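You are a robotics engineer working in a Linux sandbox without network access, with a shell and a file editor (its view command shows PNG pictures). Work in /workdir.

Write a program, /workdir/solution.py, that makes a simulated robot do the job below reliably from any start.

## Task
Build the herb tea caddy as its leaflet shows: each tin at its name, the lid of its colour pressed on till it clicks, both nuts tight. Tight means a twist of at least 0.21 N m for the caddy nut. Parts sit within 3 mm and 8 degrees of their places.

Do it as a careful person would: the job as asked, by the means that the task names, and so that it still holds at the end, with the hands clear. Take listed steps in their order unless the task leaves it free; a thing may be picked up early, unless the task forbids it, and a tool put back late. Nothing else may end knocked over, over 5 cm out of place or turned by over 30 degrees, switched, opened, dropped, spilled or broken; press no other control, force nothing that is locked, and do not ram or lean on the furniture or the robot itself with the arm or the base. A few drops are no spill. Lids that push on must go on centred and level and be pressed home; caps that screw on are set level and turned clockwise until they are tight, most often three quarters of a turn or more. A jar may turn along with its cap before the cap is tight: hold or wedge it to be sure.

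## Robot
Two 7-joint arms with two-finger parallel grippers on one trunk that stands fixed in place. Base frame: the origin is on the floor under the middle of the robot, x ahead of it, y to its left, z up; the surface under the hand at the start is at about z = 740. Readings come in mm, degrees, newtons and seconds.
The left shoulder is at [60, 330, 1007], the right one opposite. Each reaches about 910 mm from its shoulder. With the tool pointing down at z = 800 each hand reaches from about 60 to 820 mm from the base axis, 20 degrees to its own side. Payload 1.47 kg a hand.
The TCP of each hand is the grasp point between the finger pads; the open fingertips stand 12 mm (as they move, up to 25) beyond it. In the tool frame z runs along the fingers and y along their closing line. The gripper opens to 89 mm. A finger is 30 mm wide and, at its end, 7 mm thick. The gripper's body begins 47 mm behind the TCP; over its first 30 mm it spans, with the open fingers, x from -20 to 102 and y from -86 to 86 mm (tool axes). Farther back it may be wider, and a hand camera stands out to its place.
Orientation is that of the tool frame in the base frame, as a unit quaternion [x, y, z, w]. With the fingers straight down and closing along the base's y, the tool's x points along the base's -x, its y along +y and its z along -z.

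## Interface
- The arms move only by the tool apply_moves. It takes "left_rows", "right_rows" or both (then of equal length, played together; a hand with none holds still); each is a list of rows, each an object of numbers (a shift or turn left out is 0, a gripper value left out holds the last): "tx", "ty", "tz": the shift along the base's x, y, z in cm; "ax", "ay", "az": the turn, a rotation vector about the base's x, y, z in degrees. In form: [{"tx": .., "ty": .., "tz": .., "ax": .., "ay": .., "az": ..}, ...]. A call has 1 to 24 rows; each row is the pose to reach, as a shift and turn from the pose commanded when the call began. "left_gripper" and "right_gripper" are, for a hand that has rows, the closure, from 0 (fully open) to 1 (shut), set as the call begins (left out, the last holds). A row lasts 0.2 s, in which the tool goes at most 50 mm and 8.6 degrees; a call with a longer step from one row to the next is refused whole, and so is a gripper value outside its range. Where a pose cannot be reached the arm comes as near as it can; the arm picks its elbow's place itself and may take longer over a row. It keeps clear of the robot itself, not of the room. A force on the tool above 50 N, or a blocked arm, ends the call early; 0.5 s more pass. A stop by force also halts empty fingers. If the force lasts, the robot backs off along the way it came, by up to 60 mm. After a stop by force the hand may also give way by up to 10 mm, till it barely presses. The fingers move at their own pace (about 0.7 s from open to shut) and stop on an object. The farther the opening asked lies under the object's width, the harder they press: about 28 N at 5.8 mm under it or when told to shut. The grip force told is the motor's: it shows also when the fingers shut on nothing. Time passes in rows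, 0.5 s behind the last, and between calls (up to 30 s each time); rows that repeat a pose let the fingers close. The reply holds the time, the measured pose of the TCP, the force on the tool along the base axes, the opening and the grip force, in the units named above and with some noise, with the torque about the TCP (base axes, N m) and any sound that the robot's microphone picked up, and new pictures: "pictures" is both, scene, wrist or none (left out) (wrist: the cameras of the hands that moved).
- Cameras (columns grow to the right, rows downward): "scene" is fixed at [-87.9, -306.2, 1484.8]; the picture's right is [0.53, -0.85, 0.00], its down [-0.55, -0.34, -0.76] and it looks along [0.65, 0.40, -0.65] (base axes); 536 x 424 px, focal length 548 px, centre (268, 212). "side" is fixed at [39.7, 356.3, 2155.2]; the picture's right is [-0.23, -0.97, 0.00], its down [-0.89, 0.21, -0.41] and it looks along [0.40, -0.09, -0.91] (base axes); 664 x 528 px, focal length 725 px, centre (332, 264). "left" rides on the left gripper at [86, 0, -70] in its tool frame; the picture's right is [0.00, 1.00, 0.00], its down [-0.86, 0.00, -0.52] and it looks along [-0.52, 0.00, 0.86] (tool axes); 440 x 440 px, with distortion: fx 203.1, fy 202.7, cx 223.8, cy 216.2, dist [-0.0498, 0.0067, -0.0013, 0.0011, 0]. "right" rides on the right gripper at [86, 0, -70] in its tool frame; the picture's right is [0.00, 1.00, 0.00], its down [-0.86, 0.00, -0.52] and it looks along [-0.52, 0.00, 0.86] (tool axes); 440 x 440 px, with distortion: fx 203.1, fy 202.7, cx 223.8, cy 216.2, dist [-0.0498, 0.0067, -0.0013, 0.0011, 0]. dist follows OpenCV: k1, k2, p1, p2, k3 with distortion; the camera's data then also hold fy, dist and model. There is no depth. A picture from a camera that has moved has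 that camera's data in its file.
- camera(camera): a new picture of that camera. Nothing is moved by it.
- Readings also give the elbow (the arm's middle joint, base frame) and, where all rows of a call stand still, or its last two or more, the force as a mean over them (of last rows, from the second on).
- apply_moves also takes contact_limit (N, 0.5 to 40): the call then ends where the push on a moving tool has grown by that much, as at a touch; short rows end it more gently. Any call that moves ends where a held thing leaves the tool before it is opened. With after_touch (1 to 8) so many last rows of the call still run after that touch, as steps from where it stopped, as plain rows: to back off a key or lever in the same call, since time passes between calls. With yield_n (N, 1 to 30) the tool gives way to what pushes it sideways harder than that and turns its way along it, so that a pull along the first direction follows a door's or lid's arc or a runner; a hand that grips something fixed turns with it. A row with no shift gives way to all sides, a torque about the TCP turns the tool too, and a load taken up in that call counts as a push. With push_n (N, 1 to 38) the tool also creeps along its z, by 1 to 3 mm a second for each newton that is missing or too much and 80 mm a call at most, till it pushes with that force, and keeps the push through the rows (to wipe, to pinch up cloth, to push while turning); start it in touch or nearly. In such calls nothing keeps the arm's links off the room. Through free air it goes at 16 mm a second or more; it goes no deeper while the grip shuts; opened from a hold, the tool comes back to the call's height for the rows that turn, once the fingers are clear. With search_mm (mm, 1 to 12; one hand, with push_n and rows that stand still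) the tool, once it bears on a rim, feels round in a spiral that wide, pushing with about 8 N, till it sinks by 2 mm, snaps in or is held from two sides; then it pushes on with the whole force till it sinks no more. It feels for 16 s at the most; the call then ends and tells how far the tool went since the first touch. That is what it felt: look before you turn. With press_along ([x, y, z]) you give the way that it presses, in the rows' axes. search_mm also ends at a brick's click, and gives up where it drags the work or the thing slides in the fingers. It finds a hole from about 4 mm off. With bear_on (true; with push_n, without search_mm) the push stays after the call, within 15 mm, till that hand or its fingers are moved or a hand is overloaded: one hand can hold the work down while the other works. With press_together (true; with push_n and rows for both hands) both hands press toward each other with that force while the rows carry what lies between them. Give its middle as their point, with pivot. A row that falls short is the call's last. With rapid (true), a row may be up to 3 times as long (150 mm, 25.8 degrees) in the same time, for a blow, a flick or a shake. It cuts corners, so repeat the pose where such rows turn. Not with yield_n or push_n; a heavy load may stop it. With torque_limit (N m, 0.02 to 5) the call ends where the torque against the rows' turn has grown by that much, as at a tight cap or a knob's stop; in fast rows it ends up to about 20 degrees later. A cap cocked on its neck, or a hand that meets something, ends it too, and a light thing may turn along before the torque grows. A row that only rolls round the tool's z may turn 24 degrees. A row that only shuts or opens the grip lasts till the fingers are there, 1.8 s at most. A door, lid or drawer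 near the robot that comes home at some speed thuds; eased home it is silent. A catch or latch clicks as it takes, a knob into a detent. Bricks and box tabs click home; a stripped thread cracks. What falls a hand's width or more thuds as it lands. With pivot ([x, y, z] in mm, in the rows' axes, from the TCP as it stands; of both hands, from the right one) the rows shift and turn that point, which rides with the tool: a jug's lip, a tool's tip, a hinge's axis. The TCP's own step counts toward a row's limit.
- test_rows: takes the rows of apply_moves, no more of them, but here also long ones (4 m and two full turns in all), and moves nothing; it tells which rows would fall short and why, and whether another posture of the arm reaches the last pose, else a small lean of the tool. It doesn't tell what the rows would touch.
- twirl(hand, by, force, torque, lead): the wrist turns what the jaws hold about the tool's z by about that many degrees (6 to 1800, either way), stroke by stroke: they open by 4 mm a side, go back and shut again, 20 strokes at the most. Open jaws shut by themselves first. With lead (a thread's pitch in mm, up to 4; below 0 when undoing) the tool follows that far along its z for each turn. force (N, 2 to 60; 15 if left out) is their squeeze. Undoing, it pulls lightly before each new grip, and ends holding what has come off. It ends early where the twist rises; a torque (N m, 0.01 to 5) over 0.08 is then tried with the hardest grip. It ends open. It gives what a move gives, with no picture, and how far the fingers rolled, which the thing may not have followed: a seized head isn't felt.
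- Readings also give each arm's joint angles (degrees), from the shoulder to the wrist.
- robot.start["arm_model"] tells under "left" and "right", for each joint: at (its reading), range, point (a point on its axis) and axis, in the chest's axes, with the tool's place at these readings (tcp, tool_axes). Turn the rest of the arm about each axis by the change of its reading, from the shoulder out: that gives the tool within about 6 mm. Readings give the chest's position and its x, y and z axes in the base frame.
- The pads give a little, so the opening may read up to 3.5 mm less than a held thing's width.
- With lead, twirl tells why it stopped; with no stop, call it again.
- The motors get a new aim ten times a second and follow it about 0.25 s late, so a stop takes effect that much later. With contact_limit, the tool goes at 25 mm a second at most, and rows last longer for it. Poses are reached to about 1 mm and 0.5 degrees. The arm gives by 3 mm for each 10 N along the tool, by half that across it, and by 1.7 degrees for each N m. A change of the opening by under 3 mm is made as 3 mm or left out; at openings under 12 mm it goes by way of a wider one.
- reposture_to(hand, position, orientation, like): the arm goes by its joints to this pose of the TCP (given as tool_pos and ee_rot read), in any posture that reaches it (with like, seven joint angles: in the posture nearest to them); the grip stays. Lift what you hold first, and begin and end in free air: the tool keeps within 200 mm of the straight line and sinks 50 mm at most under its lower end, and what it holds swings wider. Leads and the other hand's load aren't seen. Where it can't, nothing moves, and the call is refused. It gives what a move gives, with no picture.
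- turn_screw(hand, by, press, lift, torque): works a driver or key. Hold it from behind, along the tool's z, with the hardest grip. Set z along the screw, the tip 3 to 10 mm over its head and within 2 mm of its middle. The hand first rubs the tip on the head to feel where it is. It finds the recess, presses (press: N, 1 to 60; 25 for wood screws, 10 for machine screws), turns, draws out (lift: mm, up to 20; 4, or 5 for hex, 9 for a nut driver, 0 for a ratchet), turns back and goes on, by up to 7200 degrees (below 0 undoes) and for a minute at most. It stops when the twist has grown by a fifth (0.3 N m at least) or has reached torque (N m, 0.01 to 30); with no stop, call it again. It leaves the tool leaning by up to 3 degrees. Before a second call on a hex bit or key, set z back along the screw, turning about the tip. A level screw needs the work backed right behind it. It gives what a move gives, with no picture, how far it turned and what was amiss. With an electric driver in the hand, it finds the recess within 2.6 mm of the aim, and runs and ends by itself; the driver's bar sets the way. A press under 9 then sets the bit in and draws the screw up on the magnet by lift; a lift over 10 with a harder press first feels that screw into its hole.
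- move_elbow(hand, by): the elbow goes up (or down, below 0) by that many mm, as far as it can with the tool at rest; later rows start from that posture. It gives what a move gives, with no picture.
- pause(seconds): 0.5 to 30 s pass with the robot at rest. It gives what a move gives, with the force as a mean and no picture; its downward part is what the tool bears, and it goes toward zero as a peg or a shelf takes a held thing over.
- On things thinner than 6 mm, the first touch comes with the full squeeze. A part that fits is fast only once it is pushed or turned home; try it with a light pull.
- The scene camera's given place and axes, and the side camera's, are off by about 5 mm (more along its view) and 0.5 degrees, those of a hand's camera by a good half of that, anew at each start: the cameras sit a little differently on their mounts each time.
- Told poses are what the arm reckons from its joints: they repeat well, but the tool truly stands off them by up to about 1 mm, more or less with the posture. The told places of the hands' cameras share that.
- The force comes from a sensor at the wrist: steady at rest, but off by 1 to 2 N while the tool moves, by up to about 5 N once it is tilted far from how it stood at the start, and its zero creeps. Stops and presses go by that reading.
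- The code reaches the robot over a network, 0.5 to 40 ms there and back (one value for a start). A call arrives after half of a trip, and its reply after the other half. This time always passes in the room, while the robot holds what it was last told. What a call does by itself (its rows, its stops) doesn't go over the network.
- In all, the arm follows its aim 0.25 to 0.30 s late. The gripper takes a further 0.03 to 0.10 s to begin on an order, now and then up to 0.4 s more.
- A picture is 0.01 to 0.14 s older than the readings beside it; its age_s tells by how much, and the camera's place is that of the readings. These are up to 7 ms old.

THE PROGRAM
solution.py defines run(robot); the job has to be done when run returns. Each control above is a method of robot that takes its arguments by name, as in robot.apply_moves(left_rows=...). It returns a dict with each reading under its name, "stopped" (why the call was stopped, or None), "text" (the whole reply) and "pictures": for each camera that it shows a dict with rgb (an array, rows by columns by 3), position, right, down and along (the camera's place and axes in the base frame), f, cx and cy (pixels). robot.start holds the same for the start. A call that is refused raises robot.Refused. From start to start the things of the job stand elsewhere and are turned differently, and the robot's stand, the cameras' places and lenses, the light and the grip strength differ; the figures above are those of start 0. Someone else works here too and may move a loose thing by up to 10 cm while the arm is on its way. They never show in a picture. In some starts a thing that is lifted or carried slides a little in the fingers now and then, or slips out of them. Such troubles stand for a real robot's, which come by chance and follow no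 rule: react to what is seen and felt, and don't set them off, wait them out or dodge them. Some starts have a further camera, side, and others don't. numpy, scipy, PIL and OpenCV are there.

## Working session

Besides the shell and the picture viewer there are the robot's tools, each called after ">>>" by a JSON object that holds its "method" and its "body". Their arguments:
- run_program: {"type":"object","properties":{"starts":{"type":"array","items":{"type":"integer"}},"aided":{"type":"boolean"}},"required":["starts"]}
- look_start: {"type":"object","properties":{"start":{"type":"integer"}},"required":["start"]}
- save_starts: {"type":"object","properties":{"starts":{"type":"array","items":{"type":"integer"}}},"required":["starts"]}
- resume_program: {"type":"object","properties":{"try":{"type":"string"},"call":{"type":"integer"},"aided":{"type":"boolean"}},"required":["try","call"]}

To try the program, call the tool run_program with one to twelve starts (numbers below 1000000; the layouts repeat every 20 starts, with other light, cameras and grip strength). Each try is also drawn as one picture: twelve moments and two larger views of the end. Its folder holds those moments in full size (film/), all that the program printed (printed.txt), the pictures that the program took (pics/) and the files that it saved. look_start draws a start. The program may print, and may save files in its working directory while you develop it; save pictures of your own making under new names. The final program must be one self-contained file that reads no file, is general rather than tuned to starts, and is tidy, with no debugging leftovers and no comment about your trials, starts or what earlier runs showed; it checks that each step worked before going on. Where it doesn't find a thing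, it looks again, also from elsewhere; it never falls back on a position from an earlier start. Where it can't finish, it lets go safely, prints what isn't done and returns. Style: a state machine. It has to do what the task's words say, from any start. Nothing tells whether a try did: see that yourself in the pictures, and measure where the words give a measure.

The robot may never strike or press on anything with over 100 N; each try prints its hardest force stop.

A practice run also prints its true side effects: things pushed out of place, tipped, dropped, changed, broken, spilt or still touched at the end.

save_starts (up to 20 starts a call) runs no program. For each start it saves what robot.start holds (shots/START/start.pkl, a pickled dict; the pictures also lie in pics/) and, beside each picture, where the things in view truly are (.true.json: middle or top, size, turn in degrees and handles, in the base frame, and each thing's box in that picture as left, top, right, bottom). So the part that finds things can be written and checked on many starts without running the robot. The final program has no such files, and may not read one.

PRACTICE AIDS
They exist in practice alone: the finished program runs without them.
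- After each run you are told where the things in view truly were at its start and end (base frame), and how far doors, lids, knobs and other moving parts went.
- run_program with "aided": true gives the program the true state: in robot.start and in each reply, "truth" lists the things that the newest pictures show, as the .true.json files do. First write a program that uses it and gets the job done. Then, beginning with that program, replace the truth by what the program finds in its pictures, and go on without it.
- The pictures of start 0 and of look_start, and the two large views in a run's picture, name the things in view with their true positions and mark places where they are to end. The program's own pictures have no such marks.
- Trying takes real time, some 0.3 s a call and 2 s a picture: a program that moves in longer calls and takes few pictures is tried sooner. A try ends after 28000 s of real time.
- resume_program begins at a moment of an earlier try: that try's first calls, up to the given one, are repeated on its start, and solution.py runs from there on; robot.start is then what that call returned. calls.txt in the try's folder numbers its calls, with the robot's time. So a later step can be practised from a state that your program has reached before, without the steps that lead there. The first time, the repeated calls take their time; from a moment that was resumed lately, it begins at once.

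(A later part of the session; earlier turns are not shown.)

```bash
cd /workdir && cat src/p3_vision.py src/p4_motion.py
```

```text
# ---------------------------------------------------------------- pictures

# Middle hue, half range of hues, least and greatest saturation.
COLOURS = {"pink": (340, 24, 0.13, 0.85), "green": (110, 38, 0.25, 1.1),
           "yellow": (50, 14, 0.44, 1.1), "orange": (22, 14, 0.50, 1.1),
           "purple": (274, 26, 0.22, 1.1), "blue": (223, 19, 0.30, 1.1),
           "wood": (25, 14, 0.33, 1.1), "pale": (40, 12, 0.20, 0.80),
           "brass": (48, 16, 0.25, 1.1), "tinted": (0, 360, 0.27, 1.1),
           "mat": (160, 55, 0.07, 0.36), "plain": (0, 360, -1.0, 0.30),
           "ground": (0, 360, -1.0, 0.42)}
BODY_ROW = 342


def ramp(value, width):
    return np.clip(0.5 + value / width, 0, 1)


def sample(image, pixels, method=cv2.INTER_LINEAR):
    grid = np.asarray(pixels, np.float32)
    return cv2.remap(image, grid if grid.ndim == 3 else grid[:, None], None, method)


def told_pose(picture):
    axes = np.array([picture["right"], picture["down"], picture["along"]], float).T
    return Pose(picture["position"], Rotation.from_matrix(axes).as_matrix())


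class Camera:
    """A hand camera: its lens, its place on the tool and its colour balance."""

    def __init__(self, picture, tool):
        self.mount = self.told = tool.inverse() @ told_pose(picture)
        self.focal = np.array([picture["f"], picture.get("fy", picture["f"])])
        self.centre = np.array([picture["cx"], picture["cy"]])
        self.dist = np.array(picture.get("dist", [0] * 5), float)
        self.rows, self.columns = picture["rgb"].shape[:2]
        grid = np.stack(np.meshgrid(np.arange(0, self.columns, 4), np.arange(0, self.rows, 4)), -1)
        flat = cv2.undistortPoints((grid.reshape(-1, 1, 2) + 1.5 - self.centre) / self.focal,
                                   np.eye(3), self.dist)[:, 0]
        self.rays = np.column_stack([flat, np.ones(len(flat))])
        self.balance = np.ones(3, np.float32)

    def take_balance(self, pictures):
        """Make the brighter of the greyish surfaces in these pictures neutral."""
        pixels = np.vstack([cv2.blur(p, (5, 5))[:BODY_ROW:3, ::3].reshape(-1, 3) for p in pictures])
        top, low = pixels.max(1).astype(float), pixels.min(1)
        grey = (top - low < 0.25 * top) & (top > 50) & (top < 240)
        if grey.sum() > 200:
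            pixels = pixels[grey & (top >= np.median(top[grey]))].astype(np.float32)
            self.balance = 1 / np.median(pixels / pixels.mean(1, keepdims=True), axis=0)

    def project(self, local):
        depth = local[..., 2]
        x, y = (local[..., i] / np.maximum(depth, 1.0) for i in (0, 1))
        k1, k2, p1, p2, k3 = self.dist
        r = np.minimum(x * x + y * y, 9.0)
        bent = np.stack([x * k + 2 * p1 * x * y + p2 * (r + 2 * x * x),
                         y * k + p1 * (r + 2 * y * y) + 2 * p2 * x * y], -1)
        return np.where(depth[..., None] > 15, np.clip(bent * self.focal + self.centre, -99, 999), -99)


class View:
    """A picture of a hand camera, with the tool's pose and opening."""

    def __init__(self, camera, picture, gap):
        self.camera, self.rgb = camera, picture["rgb"]
        self.tool = told_pose(picture) @ camera.told.inverse()
        self.fingers = gripper_solids(gap)[:8]
        self.image = cv2.GaussianBlur(self.rgb.astype(np.float32), (0, 0), 0.7)
        self.maps = {}

    @property
    def pose(self):
        return self.tool @ self.camera.mount

    def project(self, points):
        return self.camera.project(self.pose.into(points))

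    def colour(self, name):
        """How much each pixel has this colour, from 0 to 1."""
        if "hsv" not in self.maps:
            smooth = cv2.GaussianBlur(self.image, (0, 0), 0.7) * self.camera.balance
            self.maps["hsv"] = cv2.split(cv2.cvtColor(smooth + 3, cv2.COLOR_RGB2HSV))
        if name not in self.maps:
            hue, saturation, value = self.maps["hsv"]
            middle, half, least, most = COLOURS[name]
            self.maps[name] = (ramp(half - np.abs(wrap(hue - middle)), 8) * ramp(value - 24, 12)
                               * ramp(saturation - least, 0.08) * ramp(most - saturation, 0.08))
        return self.maps[name]

    def hidden(self, points, things, margin=2.0):
        eye = self.pose.p
        local, lens = self.tool.into(points), self.camera.mount.p
        return np.any([s.hides(lens, local, 0.8) for s in self.fingers]
                      + [t.hides(eye, points, margin) for t in things], axis=0)

    def shows(self, points, thing, others):
        """Which of these points of the thing can be seen."""
        u = self.project(points)
        seen = (u > 5).all(1) & (u[:, 0] < self.camera.columns - 6) & (u[:, 1] < BODY_ROW)
        if seen.any():
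            inside = points[seen]
            ahead = inside + unit(self.pose.p - inside) * 1.5
            hidden = self.hidden(ahead, others, 0.0) | self.hidden(ahead + (ahead - inside) * 5, others)
            seen[seen] = ~(hidden | thing.hides(self.pose.p, inside, -0.6))
        return seen

    def open_pixels(self, things):
        """1 where the picture shows neither the hand nor any of the things."""
        camera, far = self.camera, self.pose.out(self.camera.rays * 2000)
        if "hand" not in self.maps:
            self.maps["hand"] = self.hidden(far, [])
        for thing in things:
            if thing.pose not in self.maps:
                self.maps[thing.pose] = thing.hides(self.pose.p, far, 1.0)
        clear = ~np.any([self.maps[key] for key in ["hand"] + [t.pose for t in things]], axis=0)
        clear = clear.reshape(-1, math.ceil(camera.columns / 4)).astype(np.float32)
        clear = cv2.resize(clear, (camera.columns, camera.rows))
        clear[BODY_ROW:] = 0
        return clear

    def edges(self, marks, reach):
        """Look across each mark for the edge, up to reach pixels off.

        Gives the pixels found, the directions across the marks and where an edge was there.
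        """
        u = self.project(marks[:, :3])
        along = unit(self.project(marks[:, :3] + marks[:, 3:6] * 0.5) - u)
        across = along[:, ::-1] * [-1, 1]
        steps = np.arange(-reach - 2.5, reach + 2.51, 0.25)
        grid = u[:, None] + steps[:, None] * across[:, None]
        profile = sum(sample(self.image, grid + k * along[:, None], cv2.INTER_CUBIC)
                      for k in (-1.2, 0, 1.2)) / 3
        white = profile.min(2)
        strength = np.where(marks[:, 6:] > 0, white[:, 8:-8] - (white[:, :-16] + white[:, 16:]) / 2,
                            np.linalg.norm(profile[:, 10:-6] - profile[:, 6:-10], axis=2))
        left, middle, right = strength[:, :-2], strength[:, 1:-1], strength[:, 2:]
        offsets = steps[9:-9]
        merit = np.where((middle >= left) & (middle > right), middle, 0)
        best = np.argmax(merit * np.exp(-0.8 * (offsets / reach) ** 2), axis=1)
        a, b, c = (v[np.arange(len(best)), best] for v in (left, middle, right))
        offset = offsets[best] + np.clip(0.125 * (a - c) / (a - 2 * b + c - 1e-6), -0.2, 0.2)
        return u + offset[:, None] * across, across, merit[np.arange(len(best)), best] > 6


# ---------------------------------------------------------------- fitting shapes to pictures

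# How far a pose may be off: three shifts in mm, then three turns in degrees.
LOOSE = (20, 20, 10, 10, 10, 10)
STANDING = (20, 20, 5, 0.1, 0.1, 10)
RESTING = (20, 20, 3, 0.5, 0.5, 10)
SEATED = (10, 10, 0.3, 0.3, 0.3, 3)
SLIDING = (20, 20, 0.02, 0.01, 0.01, 10)
IN_HAND = (4, 0.3, 3, 0.2, 8, 0.2)
COARSE, FINE = (6, 4, 3, 2, 1.5), (3, 2, 1.5, 1.5)
# The merit from which a thing counts as found, and from which no other pose is tried.
FOUND, SURE = 0.18, 0.42


def visible_marks(thing, view, others):
    marks = thing.shape.edges(thing.pose.into(view.pose.p))
    marks = np.hstack([thing.pose.out(marks[:, :3]), marks[:, 3:6] @ thing.pose.R.T, marks[:, 6:]])
    return marks[view.shows(marks[:, :3], thing, others)]


def fit(things, views, others, slack, reaches=FINE, axes=np.eye(3), camera=None):
    """Move the things, within the slack along these axes, till their edges match the views.

    With camera, that camera's place on its tool is adjusted along with them.
    """
    count = 6 * len(things)
    spread = np.array(list(slack) * len(things) + ([3, 3, 3, 0.5, 0.5, 0.5] if camera else []), float)
    moved = np.zeros(len(spread))
    for reach in reaches:
        slopes, misses = [], []
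        for k, thing in enumerate(things):
            rest = list(others) + things[:k] + things[k + 1:]
            for view in views:
                marks = visible_marks(thing, view, rest)
                if len(marks) < 4:
                    continue
                found, across, good = view.edges(marks, reach)
                points, found, across = marks[good, :3], found[good], across[good]
                now = view.project(points)
                pull = np.stack([((view.project(points + d * 0.1) - now) * across).sum(1) * 10
                                 for d in np.eye(3)], 1)
                slope = np.zeros((len(points), len(spread)))
                turn = np.radians(np.cross(points - thing.pose.p, pull))
                slope[:, 6 * k:6 * k + 6] = np.hstack([pull @ axes, turn @ axes])
                if view.camera is camera:
                    eye = view.pose
                    turn = np.radians(np.cross(points - eye.p, pull))
                    slope[:, count:] = -np.hstack([pull @ eye.R, turn @ eye.R])
                slopes.append(slope)
                misses.append(((found - now) * across).sum(1))
        if not slopes:
            return
        slope, miss, step = np.vstack(slopes), np.concatenate(misses), 0 * moved
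        for scale in (reach, reach / 2, reach / 4, reach / 4):
            weighted = slope.T / (1 + ((miss - slope @ step) / scale) ** 2) / max(1, reach / 2) ** 2
            step = np.linalg.solve(weighted @ slope + np.diag(spread ** -2),
                                   weighted @ miss - moved / spread ** 2)
        moved += step
        for thing, part in zip(things, step.reshape(-1, 6)):
            thing.pose = thing.pose.turned(rot(axes @ part[3:])).shifted(axes @ part[:3])
        if camera:
            camera.mount = camera.mount @ Pose(step[-6:-3], rot(step[-3:]))


def evidence(thing, views, others):
    """The share of its edges and of its colours that show where the thing is thought to be."""
    hits = marks_seen = 0
    spots = {}
    for view in views:
        marks = visible_marks(thing, view, others)
        if len(marks) < 4:
            continue
        found, _, good = view.edges(marks, 2.5)
        hits += (good & (np.linalg.norm(found - view.project(marks[:, :3]), axis=1) < 1.0)).sum()
        marks_seen += len(marks)
        for colour, points in thing.shape.spots:
            points = thing.pose.out(points)
            points = points[view.shows(points, thing, others)]
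            if len(points):
                spots.setdefault(colour, []).append(sample(view.colour(colour), view.project(points)))
    chief = thing.shape.spots[0][0]
    shares = [np.vstack(values).mean() if colour == chief else 0.3 + 0.7 * np.vstack(values).mean()
              for colour, values in spots.items()]
    return hits / (marks_seen + 8), math.prod(shares) ** (1 / len(shares)) if shares else 0.0


def merit(thing, views, others):
    edges, colours = evidence(thing, views, others)
    return edges * colours


class Search:
    """Views laid over each other on level planes, to find a thing by its outline and colours."""

    def __init__(self, thing, views, others, low, high):
        self.thing, self.shape, self.views, self.others = thing, thing.shape, views, others
        self.cell = max(3.0, self.shape.radius / 40)
        self.open = [view.open_pixels(others) for view in views]
        self.ground = np.stack(np.meshgrid(*(np.arange(a, b, self.cell) for a, b in zip(low, high))), -1)
        self.planes = {}
        self.table = self.table_top()

    def table_top(self):
        """1 well within the outline of the largest stretches of bare table or mat."""
        bare = cv2.morphologyEx(np.uint8(self.plane("ground", TABLE) > 0.5), cv2.MORPH_OPEN, np.ones((5, 5)))
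        outlines = cv2.findContours(bare, cv2.RETR_EXTERNAL, cv2.CHAIN_APPROX_SIMPLE)[0]
        large = [line for line in outlines if cv2.contourArea(line) > 0.3 * max(map(cv2.contourArea, outlines))]
        top = np.zeros_like(bare)
        if large:
            cv2.fillConvexPoly(top, cv2.convexHull(np.vstack(large)), 1)
        return cv2.erode(top, np.ones((13, 13)))

    def plane(self, colour, z):
        """How much of the colour the views show at this height, as a mean over those that see it."""
        if (colour, z) not in self.planes:
            points = np.dstack([self.ground, np.full(self.ground.shape[:2], z)]).astype(np.float32)
            total = looks = 0
            for view, clear in zip(self.views, self.open):
                u = view.project(points)
                total = total + sample(view.colour(colour) * clear, u)
                looks = looks + sample(0.7 * clear + 0.3 * view.open_pixels([]), u)
            self.planes[colour, z] = total / (looks + 0.3)
        return self.planes[colour, z]

    def match(self, lie):
        """For each place on the ground, how well the shape fits there when it lies so."""
        cells = math.ceil((self.shape.radius + 12) / self.cell)
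        steps = np.arange(-cells, cells + 1) * self.cell
        patch = np.stack(np.meshgrid(steps, steps, [0.0]), -1)[:, :, 0]
        cues, scores = {}, []
        for colour, solid in self.shape.paint:
            cues.setdefault((colour, round(lie.out(solid.pose.p)[2])), []).append(solid)
        for (colour, z), solids in cues.items():
            gap = np.min([s.distance(lie.into(patch + UP * z)) for s in solids], axis=0)
            inside, halo = gap < 0.3, (gap > self.cell) & (gap < self.cell + 8)
            if inside.sum() > 20:
                kernel = (inside / inside.sum() - halo / halo.sum()).astype(np.float32)
                scores.append(cv2.filter2D(self.plane(colour, z), -1, kernel, borderType=cv2.BORDER_CONSTANT))
        return scores[0] * np.mean([0.3 + 0.7 * score.clip(0) for score in scores[1:]] or [1.0], axis=0)

    def guesses(self, rest, floor):
        """The likeliest poses of the shape in one of its ways to lie."""
        turn, period, _ = rest
        lift = floor - (self.shape.skin @ rot(turn).T)[:, 2].min()
        step = min(20.0, 200 * self.cell / self.shape.radius)
        lie = Pose(UP * lift + rot(turn)[:, 2] * LEVEL * self.shape.height / 2, rot(turn))
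        lies = [Pose(R=spin(yaw)) @ lie for yaw in np.linspace(0, period, max(1, round(period / step)), endpoint=False)]
        scores = np.array([self.match(lie) for lie in lies]) * self.table
        least = max(0.04, 0.45 * scores.max())
        for _ in range(3):
            k, row, column = np.unravel_index(np.argmax(scores), scores.shape)
            if scores[k, row, column] < least:
                return
            place = self.ground[row, column]
            yield lies[k].shifted([*place, 0])
            scores[:, np.linalg.norm(self.ground - place, axis=2) < 0.6 * self.shape.radius] = 0

    def possible(self, thing):
        """Whether it would lie on the table there, and not within a part."""
        if not sample(self.table, [(thing.middle[:2] - self.ground[0, 0]) / self.cell], cv2.INTER_NEAREST):
            return False
        core = (thing.surface()[0] + thing.middle) / 2
        return all((other.distance(core) < 0).mean() < 0.2 for other in self.others if other.shape.width)

    def tried(self, starts, slack):
        """The merit and the pose of the best fit from these starts."""
        first = self.thing.at(starts[0])
        views = [view for view in self.views if len(visible_marks(first, view, self.others)) > 12]
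        best = (0.0, None)
        for start in starts:
            trial = self.thing.at(start)
            fit([trial], views, self.others, slack, COARSE)
            score = merit(trial, views, self.others)
            if score > best[0] and self.possible(trial):
                best = (score, trial.pose)
        return best

    def best(self, floor):
        """The merit and the pose of the best fit on a floor of about that height."""
        best = (0.0, None)
        for rest in self.shape.rests:
            turn, _, lean = rest
            slack = LOOSE if lean else RESTING if self.shape.width else STANDING
            found = (0.0, None)
            for pose in self.guesses(rest, floor):
                starts = [pose] + [pose.turned(rot(spin(a)[:, 0] * lean)) for a in range(0, 360, 90) if lean]
                if turn == ON_END:
                    starts = [pose.turned(spin(a), self.thing.at(pose).middle) for a in range(0, 360, 45)]
                    starts += [start.shifted(start.z * self.shape.height / 4) for start in starts]
                found = max(found, self.tried(starts, slack), key=first_item)
            if found[1]:
                starts = [found[1].shifted(spin(heading(found[1].y) + a)[:, 0] * 7) for a in range(0, 360, 90)]
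                best = max(best, found, self.tried(starts, slack), key=first_item)
            if best[0] > SURE and self.thing.at(best[1]).tilt < 30:
                break
        return best


# ---------------------------------------------------------------- arms

class Trouble(Exception):
    """A step did not go as planned."""


class Link:
    """The robot and its newest readings."""

    def __init__(self, robot):
        self.robot, self.reply = robot, robot.start

    def ask(self, control, **arguments):
        try:
            return getattr(self.robot, control)(**arguments)
        except self.robot.Refused as refusal:
            raise Trouble(f"{control} was refused: {refusal}") from None

    def act(self, control, **arguments):
        self.reply = self.ask(control, **arguments)
        return self.reply


class Arm:
    """An arm with its hand and camera. held is the part in its fingers, hold that part's pose there."""

    WRIST, WRIST_OFFSET, STRETCH = 247.0, 76.0, 644.0
    ROWS = 22

    def __init__(self, link, name):
        self.link, self.name, self.side = link, name, 1 if name == "left" else -1
        self.shoulder = link.reply["chest position"] + np.array([60.0, 330.0 * self.side, 0.0])
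        pictures = link.reply["pictures"]
        if name not in pictures:
            pictures = link.ask("camera", camera=name)["pictures"]
        self.camera = Camera(pictures[name], self.pose)
        self.held = self.hold = None

    def reading(self, key):
        return np.array(self.link.reply[f"{self.name}_{key}"], float)

    @property
    def pose(self):
        return Pose(self.reading("tool_pos"), Rotation.from_quat(self.reading("ee_rot")).as_matrix())

    @property
    def gap(self):
        return float(self.reading("finger_gap"))

    def look(self):
        view = View(self.camera, self.link.ask("camera", camera=self.name)["pictures"][self.name], self.gap)
        if self.held:
            self.held.pose = view.tool @ self.hold
        return view

    def radial(self, point):
        return unit((point - self.shoulder) * LEVEL)

    def leaning(self, point, lean):
        """The direction that leans so far from straight down, away from the shoulder."""
        return self.radial(point) * math.sin(math.radians(lean)) - UP * math.cos(math.radians(lean))

    def posed(self, point, way, twist):
        """The tool at this point with its fingers that way. The wrist's stop lies at twist 0 and 360."""
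        return Pose(point, swing(-UP, way) @ downward(heading(point - self.shoulder) + twist))

    def twist(self, pose):
        return (heading(swing(pose.z, -UP) @ -pose.x) - heading(pose.p - self.shoulder)) % 360

    def slack(self, pose):
        """How much farther the arm could stretch at this pose."""
        wrist = pose.p - self.WRIST * pose.z - self.shoulder
        return self.STRETCH - norm(wrist - self.WRIST_OFFSET * unit(wrist - pose.z * (wrist @ pose.z)))

    def reaches(self, pose):
        return (self.slack(pose) > 0 and abs(self.twist(pose) - 180) < 150
                and norm((pose.p - self.shoulder) * LEVEL) > 230)

    def drawn_in(self, pose):
        """The pose, brought toward the shoulder as far as it takes to reach it."""
        return pose.shifted(self.radial(pose.p) * min(0.0, 1.2 * self.slack(pose)))

    def path(self, start, goal):
        """The poses of a straight move that does not take the wrist across its stop."""
        first, last = self.twist(start), self.twist(goal)
        if abs(first - 180) > 150:
            wrist = 180 + self.side * self.reading("joint angles")[6]
            first = wrist + wrap(first - wrist)
        turn = rotvec(swing(start.z, goal.z))
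        sweep = abs(last - first) + 1.5 * norm(turn) + 1.2 * angle(self.radial(start.p), self.radial(goal.p))
        count = max(1, math.ceil(norm(goal.p - start.p) / 40), math.ceil(sweep / 7.5))
        return [self.posed(start.p + (goal.p - start.p) * s, rot(turn * s) @ start.z, first + (last - first) * s)
                for s in np.arange(1, count + 1) / count]

    def rows(self, poses):
        start = self.pose
        steps = [[*(pose.p - start.p) / 10, *rotvec(pose.R @ start.R.T)] for pose in poses]
        return [dict(zip(("tx", "ty", "tz", "ax", "ay", "az"), map(float, step))) for step in steps]

    def play(self, poses, gap=None, **options):
        """Move through the poses. Tells whether a limit given in the options ended the move."""
        if gap is not None:
            options[f"{self.name}_gripper"] = float(np.clip(1 - gap / FULL_GAP, 0, 1))
        for first in range(0, len(poses), self.ROWS):
            rows = {f"{self.name}_rows": self.rows(poses[first:first + self.ROWS])}
            stopped = self.link.act("apply_moves", **rows, **options)["stopped"]
            if self.held:
                self.held.pose = self.pose @ self.hold
                if gap is None and self.gap < self.held.shape.width - 5:
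                    raise Trouble(f"the {self.held.name} left the fingers")
            if stopped and "asked" in stopped:
                return True
            if stopped:
                raise Trouble(stopped)
        return False

    def move(self, goal, gap=None, within=2.0):
        """Go straight to the goal."""
        for _ in range(3):
            self.play(self.path(self.pose, goal) + [goal], gap)
            if self.pose.apart(goal) < within:
                return
        if self.pose.apart(goal) > 6:
            raise Trouble(f"the {self.name} arm fell short")

    def feel(self, goal, limit, step=2.5):
        """Go slowly toward the goal. Tells whether a touch ended the move."""
        start = self.pose
        count, turn = math.ceil(start.apart(goal) / step + 0.01), rotvec(goal.R @ start.R.T)
        poses = [start.turned(rot(turn * s)).shifted((goal.p - start.p) * s) for s in np.arange(1, count + 1) / count]
        return self.play(poses, contact_limit=limit)

    def wiggle(self, about, reach, turn, push):
        """Feel round about this pose while bearing down lightly."""
        centre = about.shifted(UP * (self.pose.p[2] - about.p[2]))
        across = np.array([unit(about.x * LEVEL), unit(about.y * LEVEL)])
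        poses = []
        for k in range(1, self.ROWS + 1):
            size = min(1.0, k / 11) * (k < self.ROWS)
            shift = reach * size * np.sin([0.5 * k, 1.2 * k]) @ across
            poses.append(centre.turned(spin(turn * size * math.sin(0.8 * k))).shifted(shift))
        self.play(poses, push_n=push, press_along=[0.0, 0.0, -1.0])

    def grip(self, gap):
        """Set the opening and wait till the fingers stand still."""
        self.play([self.pose] * 2, gap)
        for _ in range(2):
            if abs(self.gap - gap) < 3.5 or self.reading("finger_force") > 12:
                return
            self.play([self.pose] * 3, gap)
```

```bash
cd /workdir && cat src/p5_plan.py
```

```text
# ---------------------------------------------------------------- the parts and the scene

AREA = ((330, -560), (1000, 860))
MARGIN = 15.0
APPROACH = 70.0
STROKE = 27.0


@dataclass(frozen=True)
class Handling:
    """How a kind of part is taken and put in. Lengths are in mm, angles in degrees, forces in N."""

    depth: float                    # of the fingertips below its top
    release: float                  # the opening beyond its width when it is let go
    hover: float                    # above its place, for the last look
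    touch: float                    # the push that counts as a touch
    wiggle: tuple                   # shift, turn and push with which it feels its way in
    spins: tuple = (0, 180)         # the turns in which it fits its place
    leans: tuple = (0, -8, 8)       # of the fingers about their closing line
    rolls: tuple = (0,)             # of the fingers about its length
    offsets: tuple = (0,)           # of the fingers along its length


ANY_SPIN = tuple(range(0, 360, 15))
ROLLS = (0, -7, 7, -14, 14, -21, 21)
LONG_DIVIDER = Handling(18, 12, 60, 4, (1.4, 0.6, 3), rolls=ROLLS, offsets=(0, -57, 57))
CROSS_DIVIDER = Handling(18, 12, 60, 4, (1.4, 0.6, 3), rolls=ROLLS, offsets=(-26, 26))
TIN = Handling(19, 5.5, 70, 3, (2.0, 0.0, 2), spins=ANY_SPIN)
LID = Handling(11, 5, 34, 2.5, (1.5, 0.0, 1.5), spins=ANY_SPIN)
HANDLE = Handling(18, 16, 38, 3, (1.4, 0.5, 3), rolls=ROLLS, offsets=(0, -15, 15))
NUT = Handling(10.4, 7, 26, 3, (1.2, 0.0, 2), leans=(0,))
LID_SET, LID_HOME = 7.3, 6.2
NUT_HOME, NUT_TRAVEL = FOOT_TOP + 14, 6.0


class Part(Thing):
    """place is where it belongs and seat where it has been put, both in the box's frame."""

    def __init__(self, name, shape, handling, place, tin=None):
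        super().__init__(name, shape)
        self.handling, self.place, self.tin = handling, place, tin
        self.seat = None
        self.done = False
        self.troubles = 0
        self.shunned = []


def leaflet_parts():
    """The parts in the order of the leaflet."""
    parts = [Part("long divider", divider_shape(89.5, (-30, 30)), LONG_DIVIDER, Pose())]
    parts += [Part(f"{which} cross divider", divider_shape(59.5, ()), CROSS_DIVIDER, Pose((x, 0, 0), spin(90)))
              for which, x in (("first", 30), ("second", -30))]
    tins = {colour: Part(f"{colour} tin", tin_shape(colour), TIN, Pose((*cell, 60 - BOX_DEPTH)))
            for colour, cell in CELLS.items()}
    parts += tins.values()
    parts += [Part(f"{colour} lid", lid_shape(colour), LID, tin.place.shifted(UP * LID_SET), tin)
              for colour, tin in tins.items()]
    parts.append(Part("handle", handle_shape(), HANDLE, Pose((0, 0, FOOT_TOP + 76))))
    parts += [Part(f"{which} nut", nut_shape(), NUT, Pose((x, 0, NUT_HOME + NUT_TRAVEL)))
              for which, x in (("first", STUD_X), ("second", -STUD_X))]
    return parts


class Scene:
    """What is known of the things on the table."""

    def __init__(self):
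        self.box = Thing("box", box_shape())
        self.leaflet = Thing("leaflet", leaflet_shape())
        self.mats = [Thing("mat", mat_shape(160, 139)), Thing("mat", mat_shape(158, 128))]
        self.table = Thing("table", Shape([block(2000, 2000, (-400, 0))]), Pose(UP * TABLE))
        self.stands = []
        self.parts = leaflet_parts()

    def of_kind(self, *kinds):
        return [part for part in self.parts if any(part.handling is kind for kind in kinds)]

    def others(self, thing=None):
        """The things that may hide this one."""
        return [t for t in (self.box, self.leaflet, *self.parts) if t.pose and t is not thing]

    def obstacles(self, thing=None):
        return self.others(thing) + [t for t in (self.table, *self.mats, *self.stands) if t.pose]

    def find(self, thing, views, area=AREA):
        """Search the views for the thing. Tells whether it is there."""
        floor = TABLE + (6 if thing.shape.width else 0)
        others = self.others(thing) + [mat for mat in self.mats if thing in self.mats and mat.pose]
        score, pose = Search(thing, views, others, *area).best(floor)
        if score > FOUND:
            thing.pose, thing.views = pose, list(views)
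        return score > FOUND

    def refit(self, thing, views, slack, starts=(), axes=np.eye(3)):
        """Fit the thing anew, from other starts if need be. Tells whether the last view shows it."""
        others, best = self.others(thing), (0.0, None)
        for start in (thing.pose, *starts):
            trial = thing.at(start)
            fit([trial], views, others, slack, COARSE, axes)
            best = max(best, (merit(trial, views[-1:], others), trial.pose), key=first_item)
            if best[0] > SURE:
                break
        if best[0] > FOUND:
            thing.pose = best[1]
        return best[0] > FOUND

    def track_box(self, views):
        """Follow the box, with all that sits in it. Tells whether it is about where it was."""
        pose = self.box.pose
        starts = [pose.shifted(spin(a)[:, 0] * 6) for a in range(0, 360, 90)]
        starts += [pose.turned(spin(3 * s)) for s in SIGNS]
        seen = self.refit(self.box, views, SLIDING, starts)
        self.carry_along()
        return seen

    def carry_along(self):
        for part in self.parts:
            if part.seat:
                part.pose = self.box.pose @ part.seat

    def target(self, part):
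        """Where the part has to go. A lid goes onto its tin as that stands."""
        if part.tin:
            return self.box.pose @ Pose(part.tin.seat.p * LEVEL + UP * part.place.p[2])
        return self.box.pose @ part.place

    def rooms(self, movers, obstacles, most):
        return np.array([min(mover.clearance(thing, most) for mover in movers) for thing in obstacles])

    def crowding(self, movers, part):
        """A cost that grows as the movers come near things other than the part."""
        rooms = self.rooms(movers, self.obstacles(part), 8.0)
        if rooms.min() < -1:
            return math.inf
        return float(((8 - rooms) ** 2).sum() / 4 + 40 * np.maximum(0, 1.5 - rooms).sum())

    def route(self, arm, goal, gap):
        """The poses of the lowest way to the goal that keeps the hand and its load clear."""
        start, obstacles = arm.pose, self.obstacles(arm.held)

        def movers(tool):
            return [hand(tool, gap)] + ([arm.held.at(tool @ arm.hold)] if arm.held else [])

        def room(tool):
            return self.rooms(movers(tool), obstacles, MARGIN).min()

        def raised(tool, level):
            return arm.drawn_in(tool.shifted(UP * max(0, level - min(m.bottom for m in movers(tool)))))

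        ends = [(tool, room(tool)) for tool in (start, goal)]
        for height in (84, 115, 155, 210, 290):
            stops = [start, raised(start, TABLE + height), raised(goal, TABLE + height), goal]
            poses = [pose for a, b in itertools.pairwise(stops) if a.apart(b) > 1 for pose in arm.path(a, b) + [b]]
            halves = [Pose((a.p + b.p) / 2, b.R) for a, b in itertools.pairwise(poses) if norm(a.p - b.p) > 20]
            if all(room(tool) > min(MARGIN, *(at + 0.15 * tool.apart(end) for end, at in ends)) - 1.5
                   for tool in poses + halves):
                return poses
        raise Trouble("there is no clear way")


# ---------------------------------------------------------------- planning grips and moves

@dataclass
class Plan:
    """How to move a part. With a spot it is only brought there, to be taken anew."""

    arm: Arm
    grip: Pose      # the tool in the part's frame
    gap: float      # the opening on the way to the part
    spot: Pose = None


def centred(hold):
    """A part's pose in the tool's frame once the fingers have shut on it."""
    z = unit(hold.z * [1, 0, 1])
    y = np.array([0, math.copysign(1, hold.y[1]), 0])
    return Pose(hold.p * [1, 0, 1], np.array([cross(y, z), y, z]).T)


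def grip_at(part, depth, beyond, lean, offset=0.0, roll=0.0):
    """The tool in the part's frame, with the fingertips so far beyond a point at that depth."""
    axes = rot((roll, 0, 0)) @ rot((0, lean, 0)) @ downward(0)
    return Pose(np.array([offset, 0, -depth]) + axes[:, 2] * (beyond - tip_length(part.shape.width)), axes)


def top_grip(part, lean, offset=0.0, roll=0.0):
    beyond = 6 - 15 * abs(math.tan(math.radians(lean)))
    return grip_at(part, part.handling.depth - 6, beyond, lean, offset, roll)


def all_round(part, grip):
    return [Pose(R=spin(yaw)) @ grip for yaw in (ANY_SPIN if part.shape.round else (0, 180))]


def strain(arm, tool):
    """A cost that grows toward the ends of the arm's reach and of the wrist's twist."""
    if not (arm.reaches(tool) and arm.reaches(tool.shifted(UP * APPROACH))):
        return math.inf
    return (abs(arm.twist(tool) - 180) / 75) ** 3 + max(0, 12 - arm.slack(tool)) / 2


class Planner:
    def __init__(self, scene, worker, helper):
        self.scene, self.worker, self.helper = scene, worker, helper

    def plan(self, part):
        plan = self.direct(part) or (self.relay(part) if part.shape.round else None)
        if not plan:
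            raise Trouble(f"there is no way to take the {part.name}")
        return plan

    def best_grip(self, part, choices):
        """The cheapest of these (cost, arm, grip) that finds room at the part."""
        rated = []
        for cost, arm, grip in choices:
            tool = part.pose @ grip
            cost += strain(arm, tool) + 25 * sum(tool.apart(tried) < 25 for tried in part.shunned)
            rated += [(cost + extra, arm, grip, part.shape.width + more) for more, extra in ((20, 0), (12, 6), (7, 16))]
        best, least = None, math.inf
        for cost, arm, grip, gap in sorted(rated, key=first_item):
            if cost >= least:
                break
            tool = part.pose @ grip
            hands = [hand(tool, part.shape.width)] + [hand(tool.shifted(-tool.z * back), gap) for back in (0, 30)]
            cost += self.scene.crowding(hands, part)
            if cost < least:
                best, least = Plan(arm, grip, gap), cost
        return best

    def setting(self, arm, part, hold, target, spins):
        """The cheapest way to set the held part on the target: its cost and the turn of the part."""
        best = (math.inf, None)
        for turn in spins:
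            tool = target.turned(spin(turn)) @ hold.inverse()
            swings = [tool.turned(spin(s * STROKE)) for s in SIGNS] if part.handling is NUT else []
            cost = max(strain(arm, pose) for pose in [tool, *swings])
            cost += norm(tool.z * LEVEL) * angle(tool.z * LEVEL, arm.radial(tool.p)) / 10
            if cost < best[0]:
                cost += self.scene.crowding([hand(tool, part.shape.width + part.handling.release)], part)
                best = min(best, (cost, turn), key=first_item)
        return best

    def direct(self, part):
        """A grip with which the working arm can put the part into the box."""
        way, choices = part.handling, []
        if part.tilt > 30:
            return None
        for lean, offset in itertools.product(way.leans, way.offsets):
            hold = top_grip(part, lean, offset).inverse()
            cost = self.setting(self.worker, part, hold, self.scene.target(part), way.spins)[0]
            cost += abs(lean) + abs(offset) / 4
            choices += [(cost + 1.5 * abs(roll), self.worker, grip) for roll in way.rolls
                        for grip in all_round(part, top_grip(part, lean, offset, roll))]
        return self.best_grip(part, choices)

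    def relay_grips(self, part, leans):
        if part.handling is TIN:
            grips = [(lean ** 2 / 100 + extra, grip_at(part, depth, 8, lean * s)) for lean in leans for s in SIGNS
                     for depth, extra in ((28, 0), (15, 8))]
        else:
            grips = [(lean ** 2 / 30, top_grip(part, lean * s)) for lean in leans if lean < 20 for s in SIGNS]
        return [(cost + angle((part.pose @ turned).z, -UP) ** 2 / 100, arm, turned)
                for cost, grip in grips for turned in all_round(part, grip) for arm in (self.worker, self.helper)]

    def relay(self, part):
        """Stand the part where the working arm can take it, or else lay it where that can be done."""
        for leans, rest in ((range(0, 57, 8), UPRIGHT), (range(64, 129, 8), ON_END)):
            choices = self.relay_grips(part, leans)
            for _ in range(2):
                plan = self.best_grip(part, choices)
                if not plan:
                    break
                plan.spot = self.spot(plan.arm, part, plan.grip.inverse(), rest)
                if plan.spot:
                    return plan
                choices = [choice for choice in choices if choice[1] is not plan.arm]
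        return None

    def free_ground(self, part, radius):
        """Level and free places between the mats' outer edges, and the room round each."""
        scene = self.scene
        bounds = np.vstack([t.surface()[1] for t in (scene.box, *scene.mats) if t.pose])
        low, high = bounds.min(0)[:2] + radius + 10, bounds.max(0)[:2] - radius
        places = np.array([(x, y, TABLE) for x in np.arange(low[0], high[0], 12)
                           for y in np.arange(low[1], high[1], 12)])
        level = np.ones(len(places), bool)
        for mat in (mat for mat in scene.mats if mat.pose):
            outside = (np.abs(mat.pose.into(places)[:, :2]) - mat.shape.solids[0].half[:2]).max(1)
            level &= np.abs(outside) > radius + 10
            places[outside < 0, 2] += mat.shape.height
        places = places[level]
        rooms = [t.distance(places + UP * z) for t in scene.others(part) + scene.stands for z in (8, 40)]
        return places, np.min(rooms, axis=0) - radius

    def spot(self, arm, part, hold, rest):
        """A pose in which this arm can set the part down, handy for the next grip."""
        places, rooms = self.free_ground(part, 25 if rest == UPRIGHT else 38)
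        taker = self.worker if rest == UPRIGHT else arm
        far = np.linalg.norm((places - taker.shoulder) * LEVEL, axis=1)
        costs = (2 * np.maximum(0, far - (650 if rest == UPRIGHT else 560)) + 3 * np.maximum(0, 45 - rooms)
                 + 0.05 * np.linalg.norm(places - part.pose.p, axis=1)
                 + np.maximum(0, np.linalg.norm((places - arm.shoulder) * LEVEL, axis=1) - 650) / 2)
        usable = np.flatnonzero((rooms > 8) & (far < 700))
        for place in places[usable[np.argsort(costs[usable])[:150]]]:
            lie = part.at(Pose(R=spin(heading(arm.shoulder - place)) @ rot(rest)))
            pose = lie.pose.shifted(place - lie.middle * LEVEL - UP * lie.bottom)
            if rest == UPRIGHT:
                turn = self.setting(arm, part, hold, pose, ANY_SPIN)[1]
                if turn is not None:
                    return pose.turned(spin(turn))
            else:
                poses = [pose @ Pose(R=spin(turn)) for turn in (0, 180)]
                cost, pose = min(((self.setting(arm, part, hold, p, (0,))[0], p) for p in poses), key=first_item)
                if cost < math.inf and (pose @ hold.inverse()).z[2] < 0:
                    return pose
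        return None

    def box_in_reach(self, box):
        points = box.out([(s * STUD_X, 0, 45) for s in SIGNS] + [(*cell, 45) for cell in CELLS.values()])
        return all(self.worker.slack(Pose(p + UP * APPROACH, downward(0))) > 3 for p in points)

    def box_shift(self):
        """The least move of the box that brings all its places within the working arm's reach."""
        scene = self.scene
        box, inward = scene.box.pose, -self.worker.radial(scene.box.pose.p)
        loose = [t for t in scene.obstacles(scene.box) if t is not scene.table and not getattr(t, "seat", None)]
        least = min(4.0, scene.rooms([scene.box], loose, 4.0).min()) - 0.5
        moves = itertools.product(range(10, 150, 5), range(-60, 61, 20), (0, -8, 8, -16, 16))
        for far, side, turn in sorted(moves, key=lambda m: m[0] + abs(m[1]) / 20 + abs(m[2])):
            shift = spin(side) @ inward
            way = [box.turned(spin(turn * s)).shifted(shift * far * s) for s in (0.25, 0.5, 0.75, 1)]
            if (self.box_in_reach(way[-1].shifted(-inward * 5))
                    and scene.rooms([scene.box.at(pose) for pose in way], loose, 4.0).min() > least):
                return way[-1]
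        raise Trouble("the box is out of reach and has no room to be moved")
```

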